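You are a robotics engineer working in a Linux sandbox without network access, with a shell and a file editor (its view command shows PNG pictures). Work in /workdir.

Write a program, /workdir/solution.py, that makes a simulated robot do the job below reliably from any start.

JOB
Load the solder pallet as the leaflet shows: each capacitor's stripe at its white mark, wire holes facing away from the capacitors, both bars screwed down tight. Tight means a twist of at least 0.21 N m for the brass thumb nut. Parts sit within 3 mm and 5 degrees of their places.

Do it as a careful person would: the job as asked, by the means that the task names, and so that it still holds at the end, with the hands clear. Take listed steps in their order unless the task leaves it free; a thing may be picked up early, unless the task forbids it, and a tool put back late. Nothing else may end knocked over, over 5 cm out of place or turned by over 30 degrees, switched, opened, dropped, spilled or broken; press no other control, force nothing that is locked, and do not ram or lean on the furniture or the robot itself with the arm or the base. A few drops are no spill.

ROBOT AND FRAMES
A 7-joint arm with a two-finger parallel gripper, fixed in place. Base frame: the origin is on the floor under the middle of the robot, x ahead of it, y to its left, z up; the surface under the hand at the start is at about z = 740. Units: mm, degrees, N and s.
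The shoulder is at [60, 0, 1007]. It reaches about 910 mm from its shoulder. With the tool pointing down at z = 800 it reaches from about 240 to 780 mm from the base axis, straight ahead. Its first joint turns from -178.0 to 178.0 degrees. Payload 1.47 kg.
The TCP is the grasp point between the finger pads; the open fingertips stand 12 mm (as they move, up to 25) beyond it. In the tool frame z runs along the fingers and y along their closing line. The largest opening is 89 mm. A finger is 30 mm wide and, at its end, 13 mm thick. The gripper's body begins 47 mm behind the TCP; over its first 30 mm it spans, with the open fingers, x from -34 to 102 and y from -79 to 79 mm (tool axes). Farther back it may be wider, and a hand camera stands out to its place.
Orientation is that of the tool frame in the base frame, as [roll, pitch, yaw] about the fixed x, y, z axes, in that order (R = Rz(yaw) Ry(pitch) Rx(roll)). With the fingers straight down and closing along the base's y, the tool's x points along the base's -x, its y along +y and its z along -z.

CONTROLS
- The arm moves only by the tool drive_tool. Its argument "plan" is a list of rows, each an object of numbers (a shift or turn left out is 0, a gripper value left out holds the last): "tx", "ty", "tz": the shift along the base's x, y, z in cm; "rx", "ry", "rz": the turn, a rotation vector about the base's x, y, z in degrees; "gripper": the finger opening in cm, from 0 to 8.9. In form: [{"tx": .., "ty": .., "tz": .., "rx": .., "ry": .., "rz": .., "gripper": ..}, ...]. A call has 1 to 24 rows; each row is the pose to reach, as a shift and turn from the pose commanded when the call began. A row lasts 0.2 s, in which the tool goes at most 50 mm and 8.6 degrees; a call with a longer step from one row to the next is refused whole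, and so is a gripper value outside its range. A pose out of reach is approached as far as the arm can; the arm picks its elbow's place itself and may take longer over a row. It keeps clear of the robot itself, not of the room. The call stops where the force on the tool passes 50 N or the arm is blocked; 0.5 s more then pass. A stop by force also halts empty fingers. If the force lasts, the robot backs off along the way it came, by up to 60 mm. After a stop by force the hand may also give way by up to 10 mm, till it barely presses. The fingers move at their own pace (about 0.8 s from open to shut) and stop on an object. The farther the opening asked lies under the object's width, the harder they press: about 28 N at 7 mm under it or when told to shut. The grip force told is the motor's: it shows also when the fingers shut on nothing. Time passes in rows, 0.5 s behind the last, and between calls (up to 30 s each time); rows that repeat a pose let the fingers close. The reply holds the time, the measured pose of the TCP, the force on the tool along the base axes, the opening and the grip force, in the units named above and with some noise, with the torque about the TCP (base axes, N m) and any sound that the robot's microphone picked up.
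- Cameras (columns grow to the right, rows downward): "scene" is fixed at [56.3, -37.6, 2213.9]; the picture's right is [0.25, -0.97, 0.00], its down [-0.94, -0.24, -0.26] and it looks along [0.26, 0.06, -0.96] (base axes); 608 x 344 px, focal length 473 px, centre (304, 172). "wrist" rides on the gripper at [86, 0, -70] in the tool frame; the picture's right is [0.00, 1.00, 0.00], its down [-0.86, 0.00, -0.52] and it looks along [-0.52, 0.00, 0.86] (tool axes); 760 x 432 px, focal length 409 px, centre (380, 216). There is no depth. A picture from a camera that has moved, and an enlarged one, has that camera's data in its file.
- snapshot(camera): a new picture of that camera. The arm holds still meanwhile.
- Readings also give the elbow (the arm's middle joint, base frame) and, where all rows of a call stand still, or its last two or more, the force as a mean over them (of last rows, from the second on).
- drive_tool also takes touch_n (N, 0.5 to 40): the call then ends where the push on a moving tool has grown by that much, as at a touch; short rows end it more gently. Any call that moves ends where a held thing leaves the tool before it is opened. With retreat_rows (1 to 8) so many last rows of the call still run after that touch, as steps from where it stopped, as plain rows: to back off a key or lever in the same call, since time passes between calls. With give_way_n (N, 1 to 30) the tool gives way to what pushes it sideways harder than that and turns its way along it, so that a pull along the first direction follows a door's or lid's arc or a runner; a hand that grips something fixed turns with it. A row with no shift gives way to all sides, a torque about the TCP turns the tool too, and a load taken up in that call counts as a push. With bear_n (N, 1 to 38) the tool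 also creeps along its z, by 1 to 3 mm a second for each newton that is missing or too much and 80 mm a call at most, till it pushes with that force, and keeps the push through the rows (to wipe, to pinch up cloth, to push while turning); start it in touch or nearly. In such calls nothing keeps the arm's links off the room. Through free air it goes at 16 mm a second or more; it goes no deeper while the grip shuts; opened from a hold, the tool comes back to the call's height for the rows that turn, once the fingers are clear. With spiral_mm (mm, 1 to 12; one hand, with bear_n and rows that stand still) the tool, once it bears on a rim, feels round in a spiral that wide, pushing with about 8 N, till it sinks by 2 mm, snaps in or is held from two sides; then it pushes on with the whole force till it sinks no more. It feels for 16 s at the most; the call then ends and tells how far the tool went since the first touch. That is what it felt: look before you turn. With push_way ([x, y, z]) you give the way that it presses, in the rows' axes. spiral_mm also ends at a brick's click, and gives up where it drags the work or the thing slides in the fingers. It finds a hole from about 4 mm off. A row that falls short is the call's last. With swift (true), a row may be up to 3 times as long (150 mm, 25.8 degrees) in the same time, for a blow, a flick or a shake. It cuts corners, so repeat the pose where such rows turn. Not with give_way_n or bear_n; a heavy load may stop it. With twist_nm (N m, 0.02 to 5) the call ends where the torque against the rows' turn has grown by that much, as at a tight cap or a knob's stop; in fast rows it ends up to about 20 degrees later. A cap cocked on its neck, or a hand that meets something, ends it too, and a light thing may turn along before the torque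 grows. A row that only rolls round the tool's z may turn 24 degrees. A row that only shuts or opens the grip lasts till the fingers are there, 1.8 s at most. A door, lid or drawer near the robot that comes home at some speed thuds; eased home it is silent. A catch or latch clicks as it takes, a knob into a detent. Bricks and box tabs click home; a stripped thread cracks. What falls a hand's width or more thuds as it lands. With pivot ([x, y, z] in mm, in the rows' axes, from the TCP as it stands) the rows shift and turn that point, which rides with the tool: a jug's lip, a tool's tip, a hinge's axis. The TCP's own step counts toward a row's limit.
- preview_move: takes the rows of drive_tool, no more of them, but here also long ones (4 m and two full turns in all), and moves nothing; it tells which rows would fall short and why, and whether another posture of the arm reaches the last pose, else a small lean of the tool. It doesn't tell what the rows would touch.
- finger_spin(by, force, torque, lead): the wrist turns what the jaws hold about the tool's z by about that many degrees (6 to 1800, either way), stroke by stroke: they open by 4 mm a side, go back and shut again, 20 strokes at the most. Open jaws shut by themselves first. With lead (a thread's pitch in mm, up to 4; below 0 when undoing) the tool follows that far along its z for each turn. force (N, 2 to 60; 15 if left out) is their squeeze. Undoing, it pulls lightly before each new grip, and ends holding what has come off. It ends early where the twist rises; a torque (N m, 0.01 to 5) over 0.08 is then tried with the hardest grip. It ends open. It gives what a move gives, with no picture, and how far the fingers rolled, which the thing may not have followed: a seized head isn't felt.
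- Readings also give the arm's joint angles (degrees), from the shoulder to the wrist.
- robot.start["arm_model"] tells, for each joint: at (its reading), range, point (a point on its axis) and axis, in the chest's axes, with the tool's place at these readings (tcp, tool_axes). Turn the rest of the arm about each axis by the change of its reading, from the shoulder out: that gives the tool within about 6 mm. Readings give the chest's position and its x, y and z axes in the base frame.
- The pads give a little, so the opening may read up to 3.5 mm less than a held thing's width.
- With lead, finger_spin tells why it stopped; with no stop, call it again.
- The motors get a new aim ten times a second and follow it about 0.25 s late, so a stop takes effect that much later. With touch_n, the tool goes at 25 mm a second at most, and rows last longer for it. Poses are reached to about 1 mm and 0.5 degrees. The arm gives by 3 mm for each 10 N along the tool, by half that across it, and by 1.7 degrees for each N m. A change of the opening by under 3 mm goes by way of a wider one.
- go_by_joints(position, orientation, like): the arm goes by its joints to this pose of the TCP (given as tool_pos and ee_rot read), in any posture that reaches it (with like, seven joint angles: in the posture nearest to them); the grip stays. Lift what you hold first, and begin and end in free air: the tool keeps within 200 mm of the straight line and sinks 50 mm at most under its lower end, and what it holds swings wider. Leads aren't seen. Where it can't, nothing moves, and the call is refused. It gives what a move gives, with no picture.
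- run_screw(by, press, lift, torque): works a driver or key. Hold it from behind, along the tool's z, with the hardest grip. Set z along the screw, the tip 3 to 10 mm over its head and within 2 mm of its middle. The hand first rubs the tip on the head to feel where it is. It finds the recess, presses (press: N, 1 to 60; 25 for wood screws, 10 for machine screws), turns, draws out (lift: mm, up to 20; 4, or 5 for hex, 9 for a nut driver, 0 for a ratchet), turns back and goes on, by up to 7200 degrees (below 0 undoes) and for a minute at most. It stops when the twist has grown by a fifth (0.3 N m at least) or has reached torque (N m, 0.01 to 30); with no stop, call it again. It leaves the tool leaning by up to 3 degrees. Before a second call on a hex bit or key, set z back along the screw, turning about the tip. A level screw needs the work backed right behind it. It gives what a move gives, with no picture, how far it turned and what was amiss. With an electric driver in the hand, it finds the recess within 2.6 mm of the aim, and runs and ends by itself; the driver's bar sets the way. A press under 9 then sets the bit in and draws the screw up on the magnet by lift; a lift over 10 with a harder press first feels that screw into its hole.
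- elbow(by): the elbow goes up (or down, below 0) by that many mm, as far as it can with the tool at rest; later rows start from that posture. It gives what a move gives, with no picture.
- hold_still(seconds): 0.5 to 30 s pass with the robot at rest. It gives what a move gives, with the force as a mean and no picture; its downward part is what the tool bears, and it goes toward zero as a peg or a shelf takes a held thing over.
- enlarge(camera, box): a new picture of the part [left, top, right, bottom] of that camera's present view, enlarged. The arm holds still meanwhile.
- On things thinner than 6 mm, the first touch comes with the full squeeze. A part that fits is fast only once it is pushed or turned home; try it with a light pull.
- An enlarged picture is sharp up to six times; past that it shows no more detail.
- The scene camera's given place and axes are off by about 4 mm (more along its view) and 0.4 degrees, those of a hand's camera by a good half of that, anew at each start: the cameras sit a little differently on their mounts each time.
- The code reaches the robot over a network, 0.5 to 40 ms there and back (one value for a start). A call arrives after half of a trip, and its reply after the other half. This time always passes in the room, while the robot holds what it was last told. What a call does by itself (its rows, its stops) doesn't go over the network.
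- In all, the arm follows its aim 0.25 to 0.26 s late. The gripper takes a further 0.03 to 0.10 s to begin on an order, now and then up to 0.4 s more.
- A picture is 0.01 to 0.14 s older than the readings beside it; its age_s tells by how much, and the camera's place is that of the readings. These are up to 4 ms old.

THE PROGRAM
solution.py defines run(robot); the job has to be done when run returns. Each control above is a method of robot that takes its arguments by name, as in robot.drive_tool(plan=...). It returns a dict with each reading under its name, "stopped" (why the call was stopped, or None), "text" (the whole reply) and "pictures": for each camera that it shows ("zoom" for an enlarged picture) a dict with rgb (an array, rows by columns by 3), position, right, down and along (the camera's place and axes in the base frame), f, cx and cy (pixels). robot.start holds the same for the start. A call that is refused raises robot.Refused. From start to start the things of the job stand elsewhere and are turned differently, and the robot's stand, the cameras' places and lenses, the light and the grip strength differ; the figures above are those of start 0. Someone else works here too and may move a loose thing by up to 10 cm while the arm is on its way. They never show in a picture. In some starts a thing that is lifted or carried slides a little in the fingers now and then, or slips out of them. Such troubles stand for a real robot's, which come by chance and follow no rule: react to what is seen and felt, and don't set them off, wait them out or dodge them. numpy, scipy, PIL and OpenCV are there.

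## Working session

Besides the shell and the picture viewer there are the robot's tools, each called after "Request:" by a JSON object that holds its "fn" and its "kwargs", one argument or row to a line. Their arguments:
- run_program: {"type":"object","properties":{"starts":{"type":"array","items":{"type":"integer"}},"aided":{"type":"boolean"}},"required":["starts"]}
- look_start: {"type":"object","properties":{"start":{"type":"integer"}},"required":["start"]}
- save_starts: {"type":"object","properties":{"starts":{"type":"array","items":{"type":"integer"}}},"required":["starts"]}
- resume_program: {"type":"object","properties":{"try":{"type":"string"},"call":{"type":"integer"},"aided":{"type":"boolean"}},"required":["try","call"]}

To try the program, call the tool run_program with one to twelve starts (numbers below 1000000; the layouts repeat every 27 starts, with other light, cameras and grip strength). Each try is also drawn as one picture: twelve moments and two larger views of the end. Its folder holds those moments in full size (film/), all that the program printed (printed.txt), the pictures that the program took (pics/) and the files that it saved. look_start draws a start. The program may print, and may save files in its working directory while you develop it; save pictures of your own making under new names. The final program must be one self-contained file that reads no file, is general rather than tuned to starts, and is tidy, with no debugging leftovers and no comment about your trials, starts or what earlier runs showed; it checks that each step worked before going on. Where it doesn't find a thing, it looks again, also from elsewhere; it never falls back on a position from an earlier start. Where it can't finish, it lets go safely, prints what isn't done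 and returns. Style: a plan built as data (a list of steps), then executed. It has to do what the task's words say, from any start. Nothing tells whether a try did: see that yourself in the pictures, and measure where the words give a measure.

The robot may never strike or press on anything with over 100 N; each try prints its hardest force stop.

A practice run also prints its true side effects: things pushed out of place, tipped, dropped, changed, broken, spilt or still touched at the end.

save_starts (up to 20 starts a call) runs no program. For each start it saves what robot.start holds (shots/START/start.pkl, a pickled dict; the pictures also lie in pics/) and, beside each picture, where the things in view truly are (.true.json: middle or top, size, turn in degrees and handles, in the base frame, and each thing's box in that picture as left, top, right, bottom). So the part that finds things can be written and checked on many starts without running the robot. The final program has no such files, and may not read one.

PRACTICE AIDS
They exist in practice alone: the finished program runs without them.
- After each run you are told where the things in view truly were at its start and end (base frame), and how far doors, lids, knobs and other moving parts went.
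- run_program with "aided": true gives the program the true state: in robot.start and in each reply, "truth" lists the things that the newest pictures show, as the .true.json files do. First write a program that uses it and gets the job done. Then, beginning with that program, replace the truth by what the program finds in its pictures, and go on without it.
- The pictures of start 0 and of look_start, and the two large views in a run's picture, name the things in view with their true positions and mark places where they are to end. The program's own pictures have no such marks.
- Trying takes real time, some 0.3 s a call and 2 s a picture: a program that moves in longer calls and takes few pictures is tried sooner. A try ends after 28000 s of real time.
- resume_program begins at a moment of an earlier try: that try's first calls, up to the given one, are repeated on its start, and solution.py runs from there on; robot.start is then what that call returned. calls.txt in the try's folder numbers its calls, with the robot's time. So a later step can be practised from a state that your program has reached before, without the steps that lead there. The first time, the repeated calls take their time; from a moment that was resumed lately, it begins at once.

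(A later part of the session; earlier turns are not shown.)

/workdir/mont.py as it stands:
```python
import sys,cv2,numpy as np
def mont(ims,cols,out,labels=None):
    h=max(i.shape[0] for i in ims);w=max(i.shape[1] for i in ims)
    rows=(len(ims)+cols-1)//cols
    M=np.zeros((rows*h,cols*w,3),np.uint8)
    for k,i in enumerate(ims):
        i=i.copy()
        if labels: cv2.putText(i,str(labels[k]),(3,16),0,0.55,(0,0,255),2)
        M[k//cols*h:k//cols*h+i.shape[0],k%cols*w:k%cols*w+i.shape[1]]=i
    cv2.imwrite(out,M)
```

View /workdir/view/sc0.png

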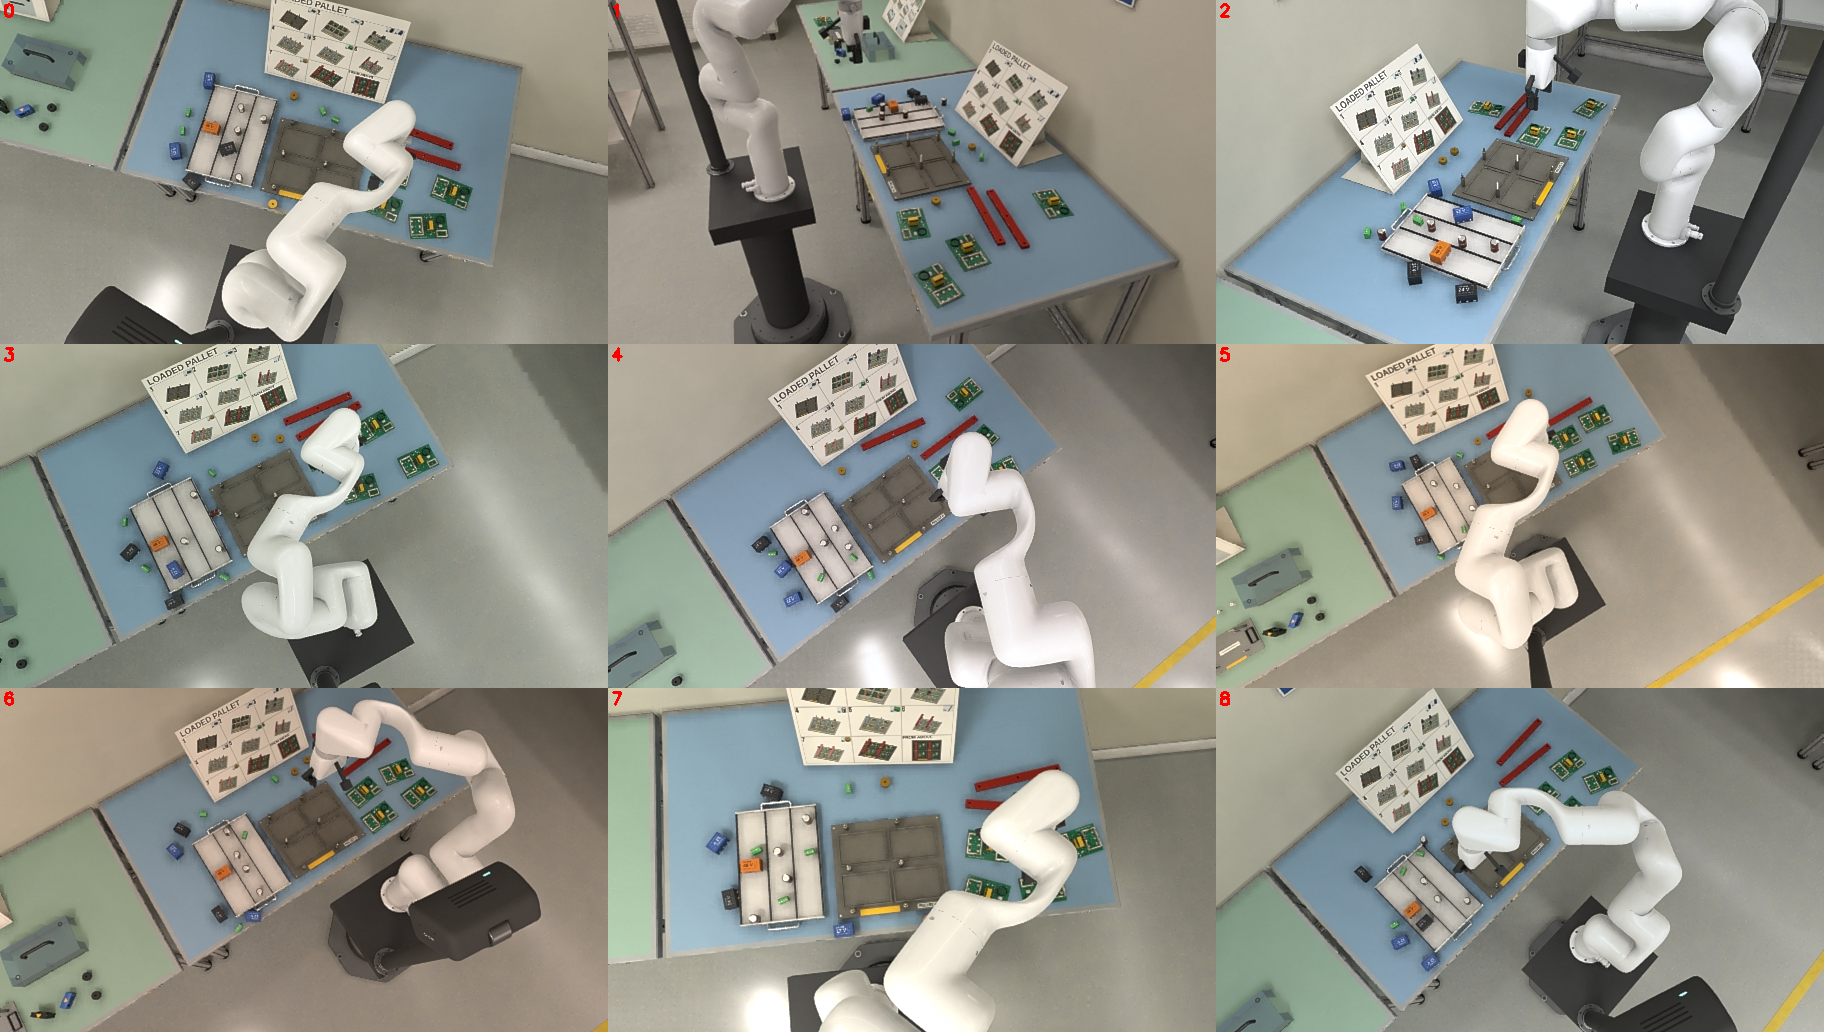

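View /workdir/view/sc1.png

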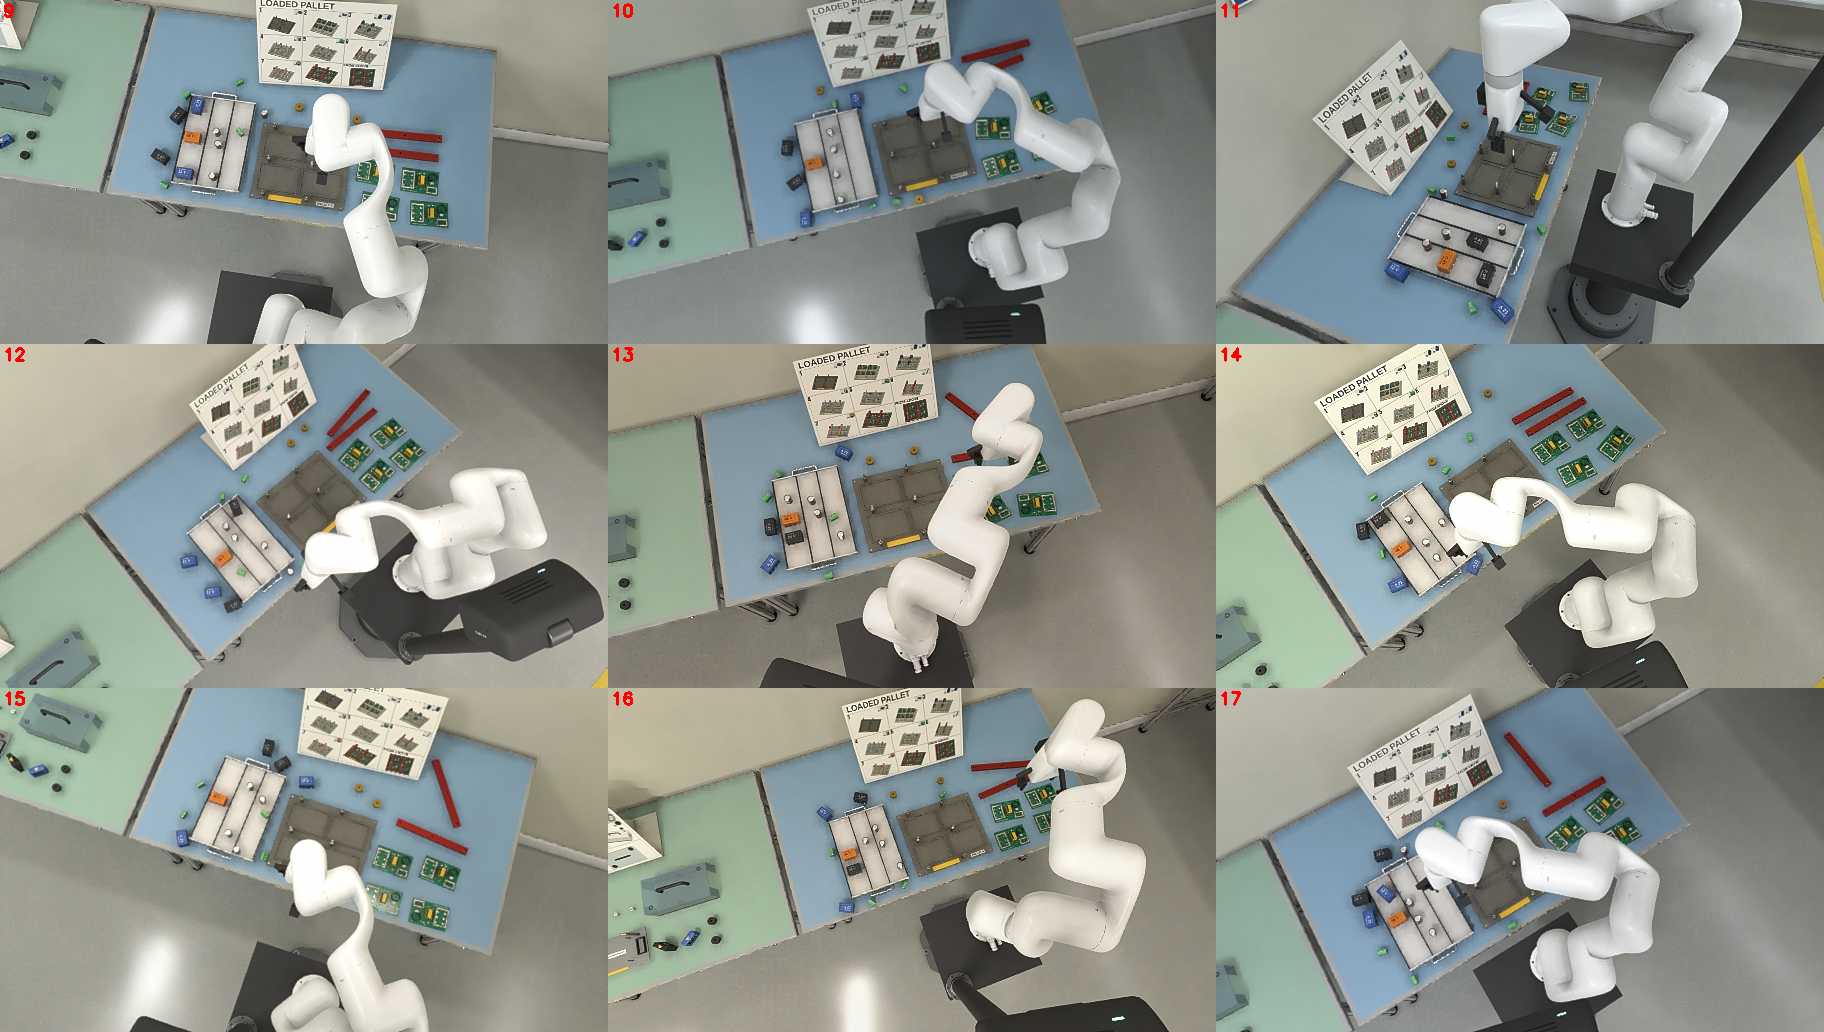

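View /workdir/view/sc2.png

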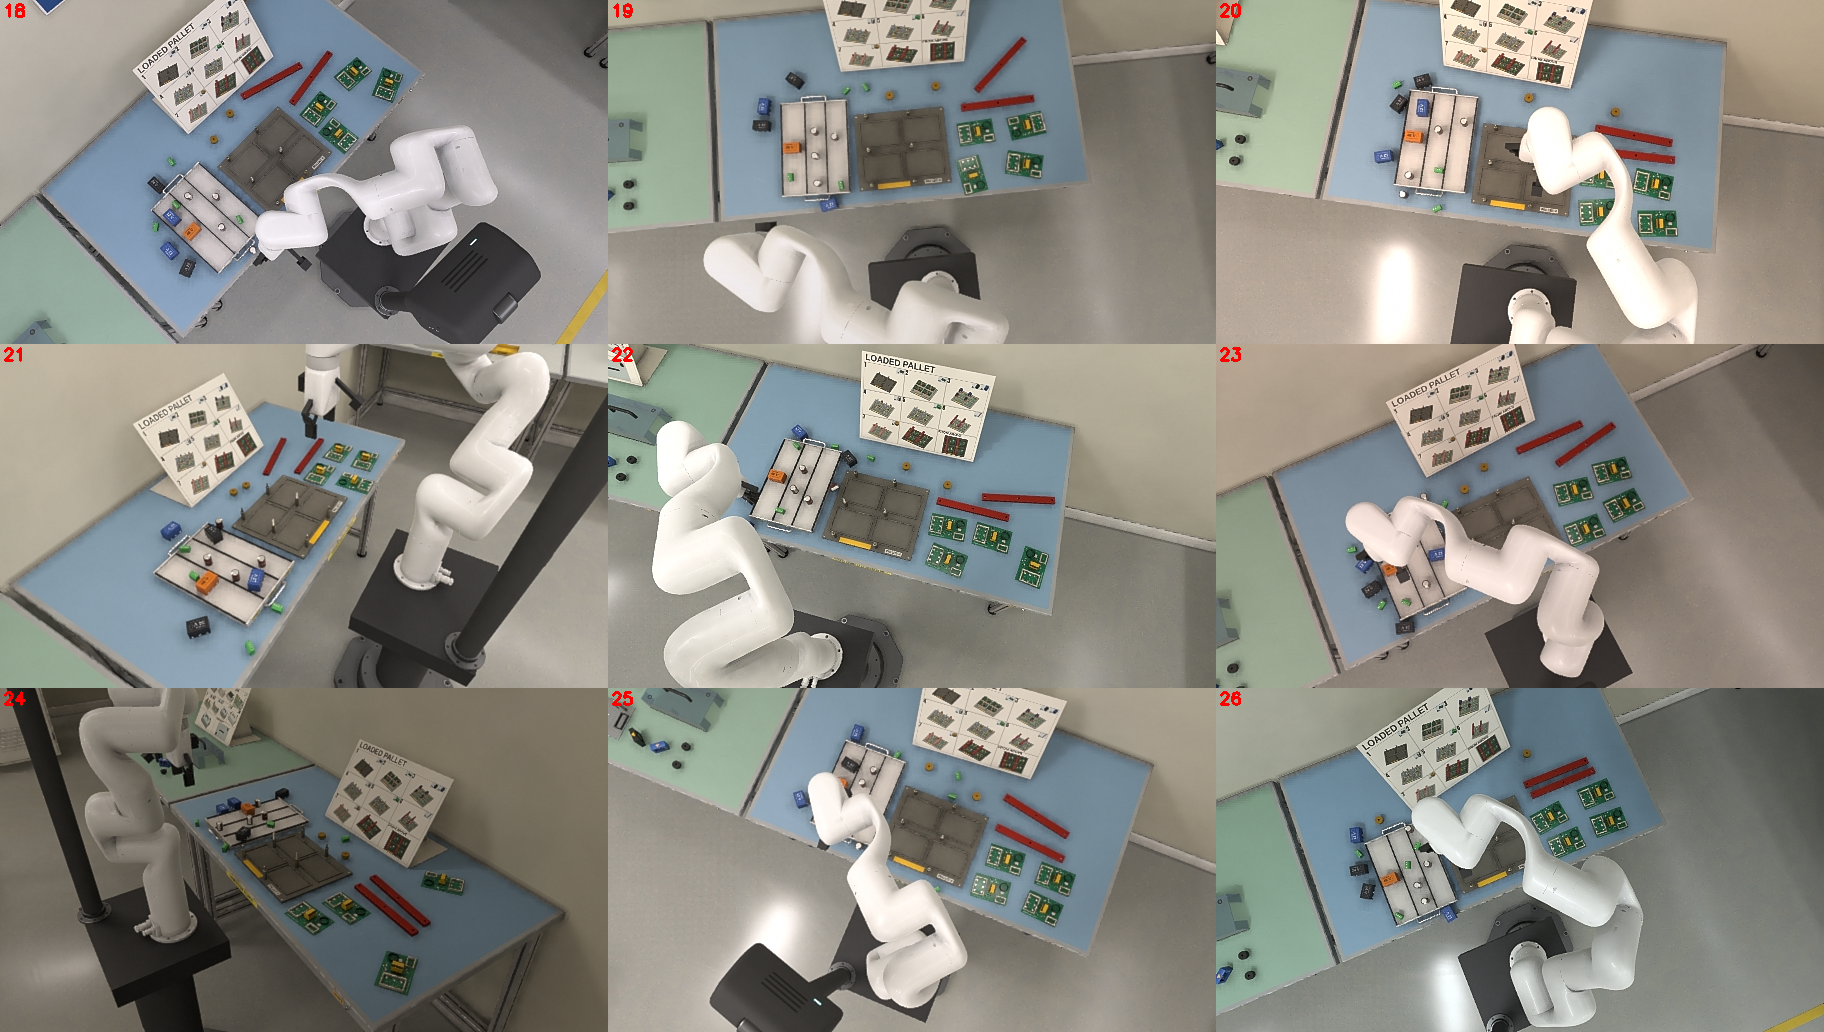

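View /workdir/view/wr0.png

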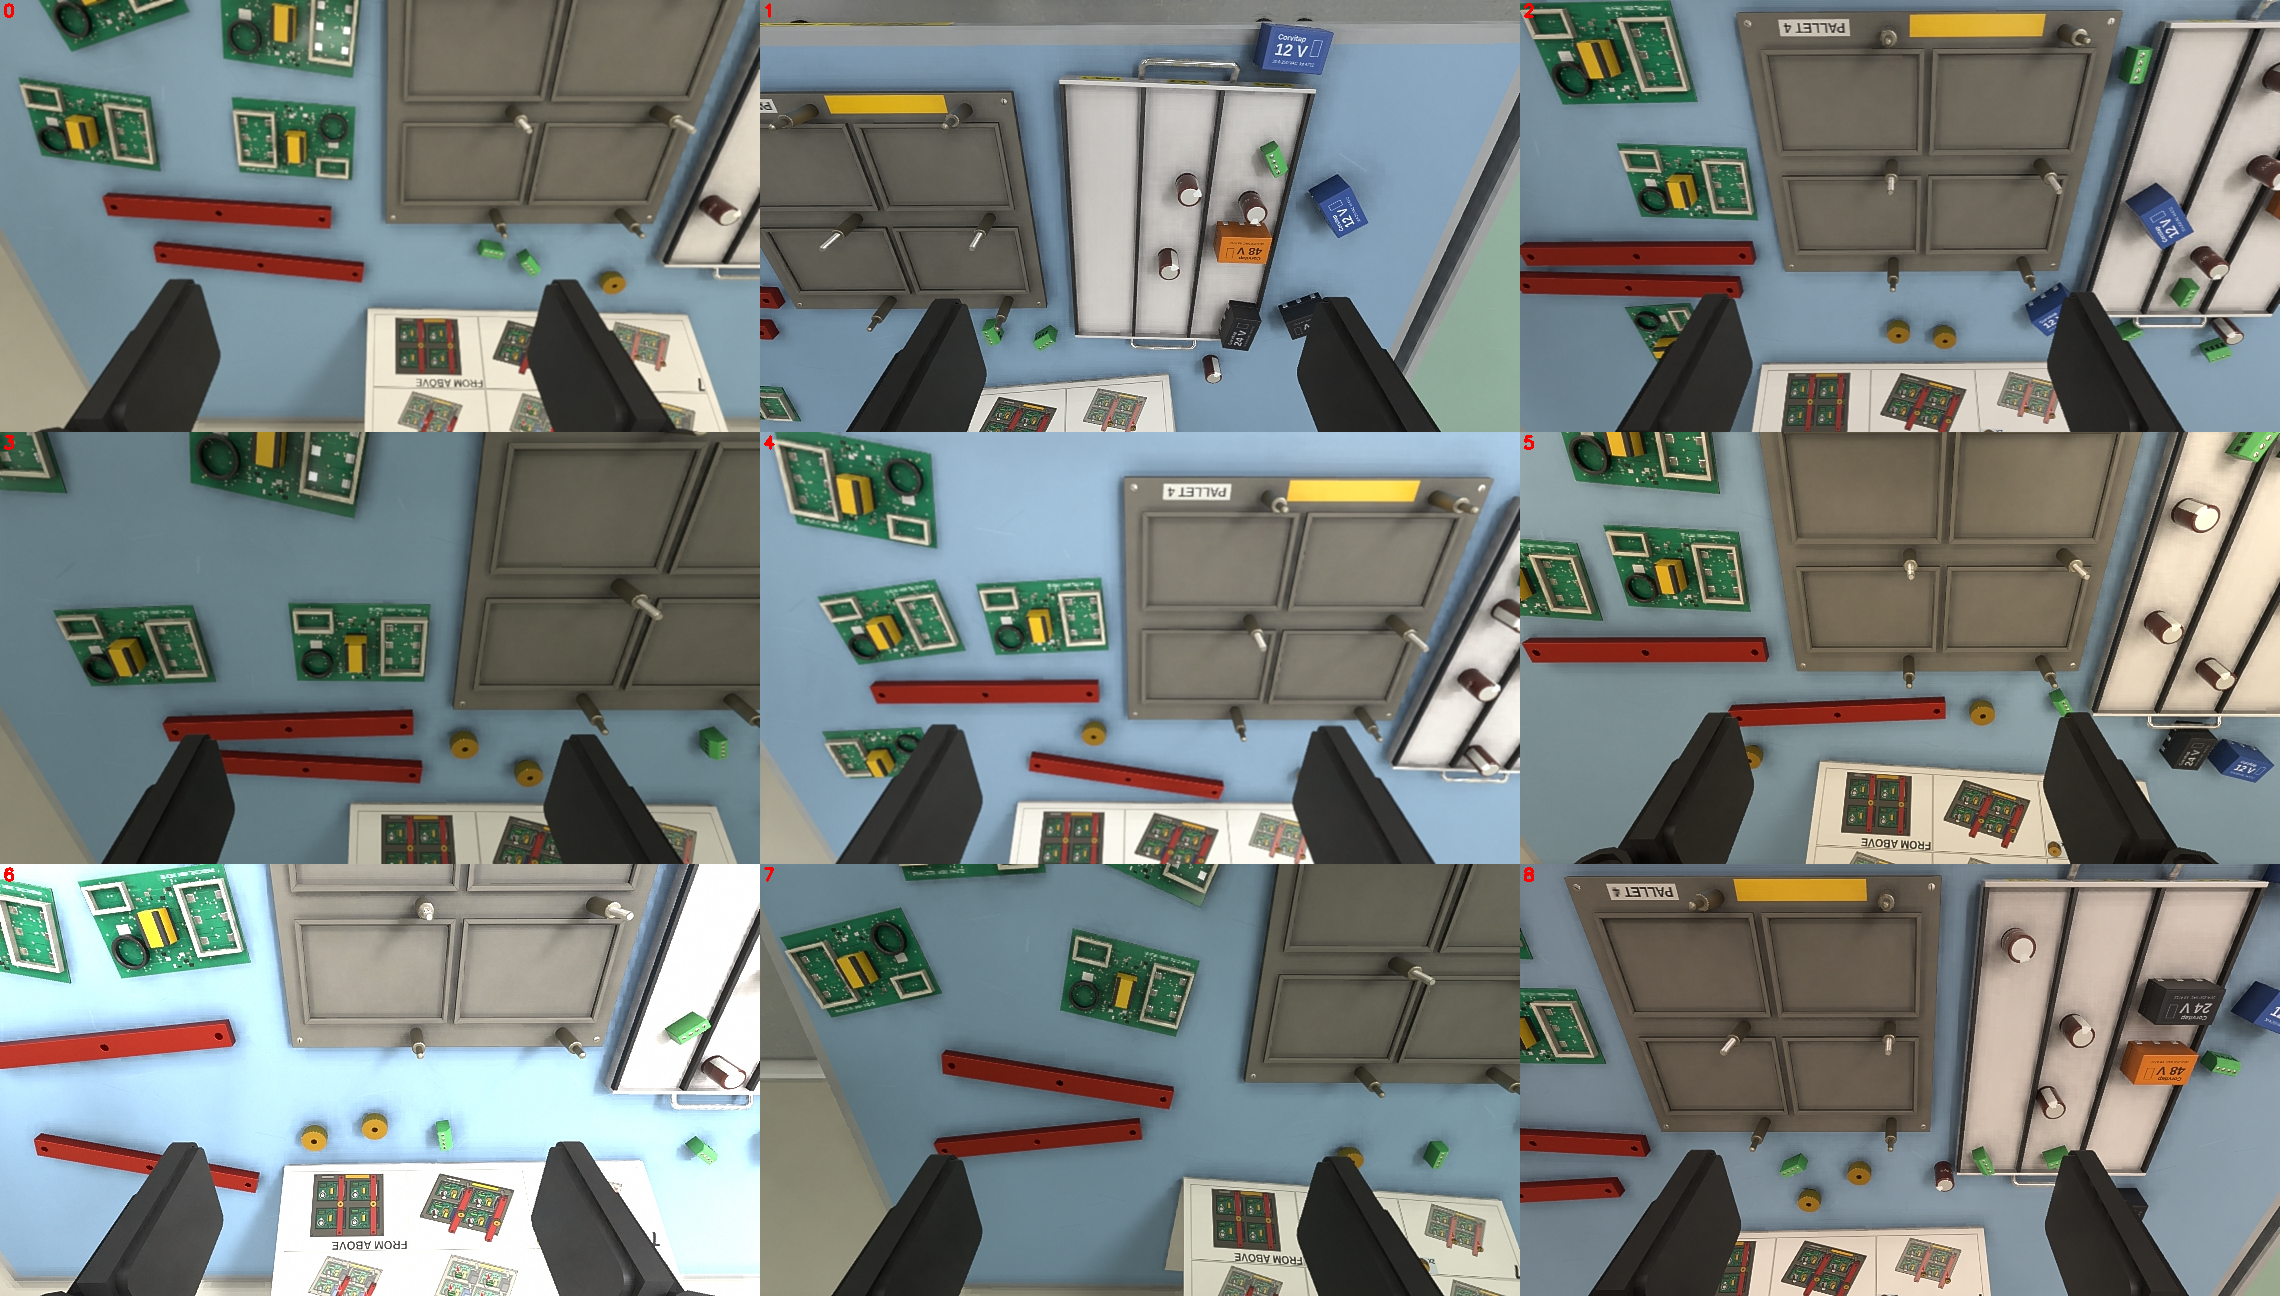

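```bash
cd /workdir && python3 -c "
import json,numpy as np
al={}
for s in range(27):
    t=json.load(open(f'shots/{s}/pics/000_scene.true.json'))['things']
    t2=json.load(open(f'shots/{s}/pics/000_wrist.true.json'))['things']
    print(s,len(t),len(t2),' '.join(f\"{x['name'].split()[0][:3]}({x['centre'][0]:.0f},{x['centre'][1]:.0f},{x['foot_top_z'][0]:.0f},{x['yaw']:.0f})\" for x in t))
    for x in t: al.setdefault(x['name'],[]).append(x['centre']+[x['tilt']]+x['size'])
for k,v in al.items():
    v=np.array(v);print(k,len(v),v.min(0),v.max(0))
"
```

```text
0 16 16 sma(371,-371,740,-74) sma(401,-216,740,-98) sma(497,-423,740,-99) sma(511,-223,740,86) blu(669,437,740,100) blu(405,469,740,-66) bla(319,387,740,-26) bla(451,306,752,33) cap(597,303,752,-70) cap(577,220,752,-147) cap(518,290,752,82) cap(368,243,752,-49) ter(478,471,740,-164) ter(642,-7,740,77) ter(660,41,740,-140) ter(544,473,740,-173)
1 16 16 sma(414,-513,740,101) sma(422,-289,740,-97) sma(528,-436,740,93) sma(848,-340,740,-95) blu(363,358,740,-5) blu(513,433,740,125) bla(665,431,740,-154) bla(668,349,752,80) cap(760,327,740,-116) cap(576,263,752,-127) cap(507,343,752,88) cap(487,278,752,-155) ter(695,48,740,-169) ter(458,358,752,-151) ter(706,112,740,-53) ter(744,-65,740,59)
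2 16 16 sma(427,-498,740,-104) sma(551,-259,740,-93) sma(431,-293,740,-89) sma(772,-338,740,-175) blu(708,123,740,44) blu(575,195,752,131) bla(449,407,740,121) bla(593,406,740,35) cap(741,335,740,-46) cap(631,265,752,97) cap(529,281,752,83) cap(448,259,752,-55) ter(750,224,740,127) ter(439,142,740,-180) ter(677,260,752,174) ter(783,342,740,-61)
3 16 16 sma(366,-437,740,-93) sma(376,-219,740,-102) sma(541,-366,740,-88) sma(538,-168,740,-91) blu(414,426,752,-85) blu(734,331,740,-140) bla(326,473,740,177) bla(534,532,740,20) cap(604,270,752,-26) cap(522,233,737,-68) cap(481,361,752,-30) cap(408,275,752,-89) ter(649,187,740,23) ter(465,510,740,24) ter(634,509,740,152) ter(324,302,740,35)
4 16 16 sma(411,-403,740,79) sma(720,-482,740,94) sma(540,-414,740,-81) sma(532,-261,740,-87) blu(586,394,740,-169) blu(485,424,740,169) bla(381,309,740,4) bla(701,409,740,-175) cap(700,227,752,-31) cap(592,177,752,-129) cap(574,235,752,-174) cap(514,177,752,-1) ter(395,174,740,-11) ter(488,310,752,120) ter(654,397,740,56) ter(477,184,752,11)
5 16 16 sma(369,-529,740,77) sma(382,-331,740,-95) sma(505,-479,740,-94) sma(496,-328,740,-93) blu(605,360,740,-114) blu(733,292,740,-17) bla(432,346,740,163) bla(708,220,740,84) cap(597,201,752,-70) cap(543,131,752,-94) cap(439,122,752,-48) ter(341,321,740,37) ter(386,191,752,165) ter(649,61,740,34) ter(384,150,752,-21) hol(664,-191,740,3)
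6 16 16 sma(328,-293,740,-85) sma(330,-113,740,-86) sma(443,-278,740,-101) sma(443,-124,740,-83) blu(267,462,740,-34) blu(616,574,740,103) bla(337,554,740,-87) bla(673,514,740,119) cap(574,383,752,-60) cap(481,397,752,-125) cap(420,397,752,-30) cap(325,400,752,-115) ter(261,524,740,-67) ter(532,337,752,132) ter(664,126,740,-169) ter(687,421,740,-125)
7 16 16 sma(319,-483,740,93) sma(323,-330,740,-112) sma(435,-602,740,102) sma(453,-354,740,-104) blu(267,57,740,-177) blu(536,376,740,50) bla(381,347,740,-81) bla(663,223,740,157) cap(573,129,752,141) cap(492,211,752,-125) cap(418,193,752,104) cap(322,283,752,168) ter(503,271,752,-68) ter(363,207,752,107) ter(655,14,740,-179) ter(485,130,752,99)
8 16 16 sma(427,-483,740,-112) sma(424,-301,740,-92) sma(557,-442,740,-96) sma(533,-277,740,-91) blu(510,431,740,-20) blu(391,407,740,-6) bla(497,332,752,180) bla(776,367,740,90) cap(717,138,740,36) cap(604,239,752,-68) cap(525,248,752,-99) cap(448,183,752,113) ter(684,263,752,114) ter(688,180,752,28) ter(568,408,740,-103) ter(707,-39,740,119)
9 16 16 sma(431,-399,740,-86) sma(432,-242,740,-93) sma(533,-362,740,-90) sma(540,-217,740,-93) blu(440,384,752,-180) blu(673,391,752,85) bla(635,451,740,-116) bla(486,477,740,-23) cap(683,171,740,30) cap(592,311,752,-125) cap(551,298,752,2) cap(443,294,752,96) ter(605,237,752,-134) ter(714,442,740,-30) ter(787,275,740,129) ter(398,445,740,66)
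10 16 16 sma(334,-287,740,-89) sma(312,-117,740,-88) sma(474,-288,740,-80) sma(440,-125,740,-103) blu(290,551,740,-98) blu(644,304,740,84) bla(418,559,740,23) bla(540,563,740,-107) cap(553,411,752,-70) cap(492,411,752,-125) cap(407,421,752,91) cap(322,424,752,122) ter(281,334,740,106) ter(653,380,740,177) ter(649,136,740,-143) ter(275,251,740,-105)
11 16 16 sma(313,-507,740,-76) sma(328,-303,740,-100) sma(442,-422,740,-94) sma(444,-271,740,-80) blu(285,398,740,-115) blu(573,397,740,85) bla(353,335,752,-179) bla(412,256,752,-94) cap(579,134,740,-87) cap(534,310,752,3) cap(501,263,752,-71) cap(364,199,752,127) ter(264,153,740,-38) ter(621,132,740,-13) ter(357,415,740,-47) ter(671,-95,740,18)
12 16 16 sma(371,-313,740,-89) sma(388,-171,740,-87) sma(480,-323,740,-94) sma(498,-172,740,-83) blu(456,529,740,146) blu(590,524,740,150) bla(379,508,740,-20) bla(627,289,752,71) cap(596,356,752,28) cap(546,358,752,-126) cap(458,302,752,-159) cap(334,297,740,98) ter(442,420,752,-152) ter(699,294,740,138) ter(321,251,740,-47) ter(699,191,740,-74)
13 16 16 sma(371,-490,740,79) sma(382,-335,740,-77) sma(508,-510,740,-87) sma(501,-316,740,-90) blu(389,373,740,43) blu(705,75,740,-41) bla(451,284,752,-180) bla(510,353,740,-93) cap(583,281,752,-105) cap(560,209,752,12) cap(510,198,752,155) cap(420,142,752,-92) ter(309,206,740,-85) ter(686,300,740,13) ter(613,350,740,-51) ter(488,153,752,-72)
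14 16 16 sma(419,-461,740,-77) sma(422,-288,740,-102) sma(536,-425,740,-95) sma(543,-272,740,-92) blu(463,404,740,-13) blu(365,179,740,29) bla(677,398,740,66) bla(669,332,752,-180) cap(614,260,752,140) cap(540,180,752,-77) cap(517,259,752,-30) cap(456,258,752,-100) ter(759,311,740,96) ter(741,-70,740,159) ter(690,63,740,-71) ter(577,392,740,161)
15 16 16 sma(410,-271,740,93) sma(411,-117,740,-89) sma(551,-270,740,-94) sma(538,-115,740,-92) blu(395,553,740,-60) blu(706,234,740,-164) bla(784,395,740,-85) bla(742,330,740,-129) cap(629,403,752,-110) cap(597,349,752,-49) cap(455,414,752,-136) cap(411,371,752,66) ter(474,582,740,171) ter(554,326,752,-115) ter(422,283,740,179) ter(590,567,740,142)
16 16 16 sma(338,-393,740,-93) sma(324,-220,740,-91) sma(444,-404,740,-90) sma(432,-249,740,-98) blu(280,452,740,-23) blu(653,429,740,120) bla(401,384,752,-180) bla(671,277,740,-30) cap(527,262,752,-142) cap(492,311,752,-125) cap(460,256,752,-115) cap(358,223,752,-76) ter(497,447,740,176) ter(581,-33,740,118) ter(268,363,740,-147) ter(289,231,740,129)
17 16 16 sma(287,-417,740,-91) sma(399,-428,740,-79) sma(382,-265,740,-81) blu(461,407,740,-103) blu(502,328,752,107) bla(531,404,740,165) bla(626,281,740,163) cap(604,216,740,18) cap(438,278,752,76) cap(379,280,752,12) cap(321,261,752,-100) ter(620,78,740,-152) ter(351,421,740,-108) ter(215,45,740,-95) ter(228,378,740,-180) hol(682,-301,740,-85)
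18 16 16 sma(370,-408,740,-70) sma(375,-143,740,1) sma(491,-357,740,-95) sma(492,-170,740,-87) blu(517,520,740,-93) blu(585,440,752,89) bla(435,520,740,21) bla(706,400,740,91) cap(597,356,752,-69) cap(527,297,752,94) cap(443,355,752,167) cap(320,341,740,-104) ter(732,311,740,-7) ter(608,402,752,-1) ter(419,299,752,-20) ter(608,499,740,-52)
19 16 16 sma(435,-326,740,-104) sma(417,-149,740,-171) sma(564,-350,740,97) sma(557,-180,740,-87) blu(365,322,740,13) blu(711,511,740,-102) bla(647,523,740,-8) bla(790,405,740,140) cap(607,348,752,42) cap(583,284,752,56) cap(527,351,752,-32) cap(437,350,752,14) ter(467,437,752,-1) ter(425,277,752,-176) ter(741,238,740,132) ter(746,171,740,27)
20 16 16 sma(366,-356,740,-82) sma(376,-173,740,-79) sma(485,-332,740,-96) sma(491,-164,740,-88) blu(454,509,740,17) blu(622,414,752,-85) bla(713,433,740,-156) bla(628,494,740,63) cap(594,278,752,43) cap(559,352,752,-124) cap(405,417,752,65) cap(345,426,740,124) ter(318,319,740,-55) ter(434,332,752,-89) ter(657,33,740,33) ter(692,515,740,-54)
21 16 16 sma(385,-417,740,-85) sma(363,-272,740,3) sma(498,-415,740,-89) sma(497,-259,740,-88) blu(414,257,752,-159) blu(745,228,740,-3) bla(461,429,740,-42) bla(616,184,752,71) cap(639,133,740,-34) cap(568,267,752,-18) cap(470,272,752,143) cap(436,199,752,114) ter(327,409,740,150) ter(328,292,740,-174) ter(566,325,752,176) ter(655,264,752,31)
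22 16 16 sma(481,-559,740,-8) sma(432,-291,740,-98) sma(544,-418,740,-93) sma(542,-270,740,-87) blu(751,329,740,150) blu(370,377,740,3) bla(472,408,740,-21) bla(697,123,740,-36) cap(610,258,752,153) cap(579,137,735,-121) cap(531,261,752,-30) cap(507,200,752,-142) ter(695,317,752,62) ter(734,190,740,95) ter(723,51,740,80) ter(449,279,752,88)
23 16 16 sma(330,-366,740,-91) sma(311,-209,740,-96) sma(451,-389,740,-102) sma(444,-239,740,-102) blu(515,457,740,-152) blu(439,244,752,-15) bla(281,421,740,-18) bla(432,468,740,-172) cap(636,208,740,-86) cap(592,305,752,-74) cap(547,293,752,-89) cap(370,311,752,-100) ter(585,159,740,-46) ter(375,460,740,-55) ter(577,480,740,-105) ter(348,388,752,43)
24 16 16 sma(451,-446,740,34) sma(384,-170,740,-81) sma(807,-260,740,125) sma(493,-192,740,-85) blu(500,520,740,8) blu(438,496,740,-2) bla(695,489,740,104) bla(417,284,752,122) cap(565,454,752,13) cap(540,355,752,-126) cap(479,356,752,-31) cap(372,375,752,-37) ter(338,262,740,42) ter(531,294,752,-58) ter(325,469,740,69) ter(705,89,740,-10)
25 16 16 sma(339,-348,740,-93) sma(334,-170,740,-85) sma(445,-354,740,-90) sma(444,-181,740,-86) blu(374,526,740,131) blu(660,442,740,-86) bla(375,349,752,149) bla(544,417,752,-10) cap(555,337,752,35) cap(501,353,752,-124) cap(433,298,752,24) cap(301,282,740,-99) ter(578,60,740,94) ter(641,286,740,-13) ter(651,67,740,26) hol(620,-224,740,169)
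26 16 16 sma(386,-449,740,-94) sma(377,-280,740,-90) sma(497,-450,740,-91) sma(482,-262,740,-84) blu(306,185,740,-81) blu(683,383,740,-105) bla(565,415,740,169) bla(485,413,740,57) cap(628,203,752,175) cap(490,189,752,83) cap(437,245,752,-30) cap(378,242,752,-81) ter(514,253,752,-20) ter(563,200,752,-40) ter(365,342,752,-142) ter(620,398,740,-159)
small circuit board 107 [ 287. -602.  753.    0.  120.   80.   26.] [ 848. -113.  753.    0.  120.   80.   26.]
blue power relay 54 [267.  57. 755.   0.  32.  50.  30.] [751. 574. 767.   0.  32.  50.  30.]
black power relay 54 [281. 123. 755.   0.  32.  50.  30.] [790. 563. 767.   0.  32.  50.  30.]
capacitor 107 [301. 122. 755.   0.  22.  22.  30.] [760. 454. 767.  71.  22.  22.  30.]
terminal block 107 [215. -95. 747.   0.  26.  14.  20.] [787. 582. 762.  90.  26.  14.  20.]
hold-down bar 3 [ 620. -301.  746.    0.   24.  246.   12.] [ 682. -191.  746.    0.   24.  246.   12.]
```

```bash
cd /workdir && python3 -c "
import json,numpy as np
for s in range(27):
    t=json.load(open(f'shots/{s}/pics/000_scene.true.json'))['things']
    for x in t:
        if x['tilt']: print(s,x)
"
cat > solution.py <<'E'
import numpy as np, cv2, pickle
from scipy.spatial.transform import Rotation as Rot
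def pose(r): return np.array(r['tool_pos'],float), Rot.from_euler('xyz',r['ee_rot'],degrees=True)
DOWN=Rot.from_euler('xyz',[180,0,180],degrees=True)
def run(robot):
    st={'r':robot.start}
    def go(p,R,g=None):
        p0,R0=pose(st['r']); d=np.array(p)-p0; rv=(R*R0.inv()).as_rotvec(degrees=True)
        n=int(max(1,np.ceil(np.linalg.norm(d)/45),np.ceil(np.linalg.norm(rv)/8)))
        rows=[dict(tx=d[0]*k/n/10,ty=d[1]*k/n/10,tz=d[2]*k/n/10,rx=rv[0]*k/n,ry=rv[1]*k/n,rz=rv[2]*k/n) for k in range(1,n+1)]
        st['r']=robot.drive_tool(plan=rows); print(st['r']['text'], list(st['r'].get('pictures',{})))
    go([560,0,1080],Rot.from_euler('y',-25,degrees=True)*DOWN)
    r=robot.snapshot(camera='wrist'); print(r['text'], list(r['pictures']))
    for b in ([190,0,570,216],[190,108,570,324],[190,216,570,432]):
        r=robot.enlarge(camera='wrist',box=b); print(r['text'], {k:{a:(v.shape if a=='rgb' else v) for a,v in p.items()} for k,p in r['pictures'].items()})
E
```

```text
3 {'name': 'capacitor', 'centre': [522.0, 233.0, 756.0], 'size': [22.0, 22.0, 30.0], 'yaw': -68.0, 'tilt': 62, 'foot_top_z': [737.0, 775.0], 'box': [211, 164, 222, 173]}
15 {'name': 'terminal block', 'centre': [422.0, 283.0, 747.0], 'size': [26.0, 14.0, 20.0], 'yaw': 179.0, 'tilt': 90, 'foot_top_z': [740.0, 754.0], 'box': [260, 164, 269, 174]}
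22 {'name': 'capacitor', 'centre': [579.0, 137.0, 755.0], 'size': [22.0, 22.0, 30.0], 'yaw': -121.0, 'tilt': 71, 'foot_top_z': [735.0, 774.0], 'box': [221, 138, 232, 148]}
```

Request:
{"fn": "run_program", "kwargs": {
  "starts": [0],
  "aided": true
}}

```text
start 0: the program ran to its end; ended at 2 s after 5 calls; force stops 0; side effects: none; picture: runs/004_start0/film.png
truly, at the start (base frame, mm): small circuit board middle [371.0, -371.0, 753.0], turned -74.0 degrees; small circuit board middle [401.0, -216.0, 753.0], turned -98.0 degrees; small circuit board middle [497.0, -423.0, 753.0], turned -99.0 degrees; small circuit board middle [511.0, -223.0, 753.0], turned 86.0 degrees; blue power relay middle [669.0, 437.0, 755.0], turned 100.0 degrees; blue power relay middle [405.0, 469.0, 755.0], turned -66.0 degrees; black power relay middle [319.0, 387.0, 755.0], turned -26.0 degrees; black power relay middle [451.0, 306.0, 767.0], turned 33.0 degrees; capacitor middle [597.0, 303.0, 767.0], turned -70.0 degrees; capacitor middle [577.0, 220.0, 767.0], turned -147.0 degrees; capacitor middle [518.0, 290.0, 767.0], turned 82.0 degrees; capacitor middle [368.0, 243.0, 767.0], turned -49.0 degrees; terminal block middle [478.0, 471.0, 750.0], turned -164.0 degrees; terminal block middle [642.0, -7.0, 750.0], turned 77.0 degrees; terminal block middle [660.0, 41.0, 750.0], turned -140.0 degrees; terminal block middle [544.0, 473.0, 750.0], turned -173.0 degrees
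truly, at the end (base frame, mm): small circuit board middle [371.0, -371.0, 753.0], turned -74.0 degrees; small circuit board middle [401.0, -216.0, 753.0], turned -98.0 degrees; small circuit board middle [497.0, -423.0, 753.0], turned -99.0 degrees; small circuit board middle [511.0, -223.0, 753.0], turned 86.0 degrees; blue power relay middle [669.0, 437.0, 755.0], turned 100.0 degrees; blue power relay middle [405.0, 469.0, 755.0], turned -66.0 degrees; black power relay middle [319.0, 387.0, 755.0], turned -26.0 degrees; black power relay middle [451.0, 306.0, 767.0], turned 33.0 degrees; capacitor middle [597.0, 303.0, 767.0], turned -70.0 degrees; capacitor middle [577.0, 220.0, 767.0], turned -147.0 degrees; capacitor middle [518.0, 290.0, 767.0], turned 82.0 degrees; capacitor middle [368.0, 243.0, 767.0], turned -49.0 degrees; terminal block middle [478.0, 471.0, 750.0], turned -164.0 degrees; terminal block middle [642.0, -7.0, 750.0], turned 77.0 degrees; terminal block middle [660.0, 41.0, 750.0], turned -140.0 degrees; terminal block middle [544.0, 473.0, 750.0], turned -173.0 degrees
clock: 1.6
tool_pos: [560.2, -0.1, 1080.9]
ee_rot: [180.0, 24.6, 179.8]
force: [0.4, -0.9, 0.6]
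torque: [0.02, 0.03, 0.02]
finger_gap: 88.5
grasp_force: 0.0
joint angles: [-37.0, -17.4, 33.0, 121.7, 14.1, 48.8, 170.0]
elbow: [39.2, 48.6, 1300.9]
joints allow a turn about the tool's z of: [40.0, -360.0]
chest position: [-0.0, 0.0, 1007.2]
chest axes: [[1.0, 0.0, -0.0001], [0.0, 1.0, 0.0], [0.0001, 0.0, 1.0]] []
taken ['wrist']
2.00 times; it has an f, cx and cy of its own {'zoom': {'position': array([ 453.4,   -0. , 1108.2]), 'right': array([ 0.0032,  1.    , -0.0013]), 'down': array([ 5.609e-01, -8.000e-04,  8.279e-01]), 'along': array([ 0.8279, -0.0033, -0.5609]), 'f': 817.4, 'cx': 380.0, 'cy': 432.0, 'age_s': 0.036, 'rgb': (432, 760, 3)}}
2.00 times; it has an f, cx and cy of its own {'zoom': {'position': array([ 453.4,   -0. , 1108.3]), 'right': array([ 0.003 ,  1.    , -0.0014]), 'down': array([ 5.601e-01, -6.000e-04,  8.284e-01]), 'along': array([ 0.8284, -0.0032, -0.5601]), 'f': 817.4, 'cx': 380.0, 'cy': 216.0, 'age_s': 0.053, 'rgb': (432, 760, 3)}}
2.00 times; it has an f, cx and cy of its own {'zoom': {'position': array([ 453.4,   -0. , 1108.3]), 'right': array([ 0.0029,  1.    , -0.0013]), 'down': array([ 5.598e-01, -6.000e-04,  8.286e-01]), 'along': array([ 0.8286, -0.0031, -0.5598]), 'f': 817.4, 'cx': 380.0, 'cy': 0.0, 'age_s': 0.026, 'rgb': (432, 760, 3)}}
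```

```bash
cd /workdir && ls -R runs/004_start0; cat runs/004_start0/calls.txt; python3 -c "
from mont import *
import glob
fs=sorted(glob.glob('runs/004_start0/pics/*.png'));print(fs)
mont([cv2.imread(f)[::-1,::-1] for f in fs[-4:]],2,'view/a.png')"
```

```text
runs/004_start0:
calls.txt
film
film.png
pics
printed.txt
solution.py

runs/004_start0/film:
00_0s.png
01_0s.png
02_0s.png
03_0s.png
04_0s.png
05_0s.png
06_2s.png
07_2s.png
08_2s.png
09_2s.png
10_2s.png
11_2s.png

runs/004_start0/pics:
000_scene.json
000_scene.png
000_wrist.json
000_wrist.png
002_wrist.json
002_wrist.png
003_zoom.json
003_zoom.png
004_zoom.json
004_zoom.png
005_zoom.json
005_zoom.png
1 1.6 s drive_tool
2 1.6 s snapshot
3 1.6 s enlarge
4 1.7 s enlarge
5 1.7 s enlarge
['runs/004_start0/pics/000_scene.png', 'runs/004_start0/pics/000_wrist.png', 'runs/004_start0/pics/002_wrist.png', 'runs/004_start0/pics/003_zoom.png', 'runs/004_start0/pics/004_zoom.png', 'runs/004_start0/pics/005_zoom.png']
```

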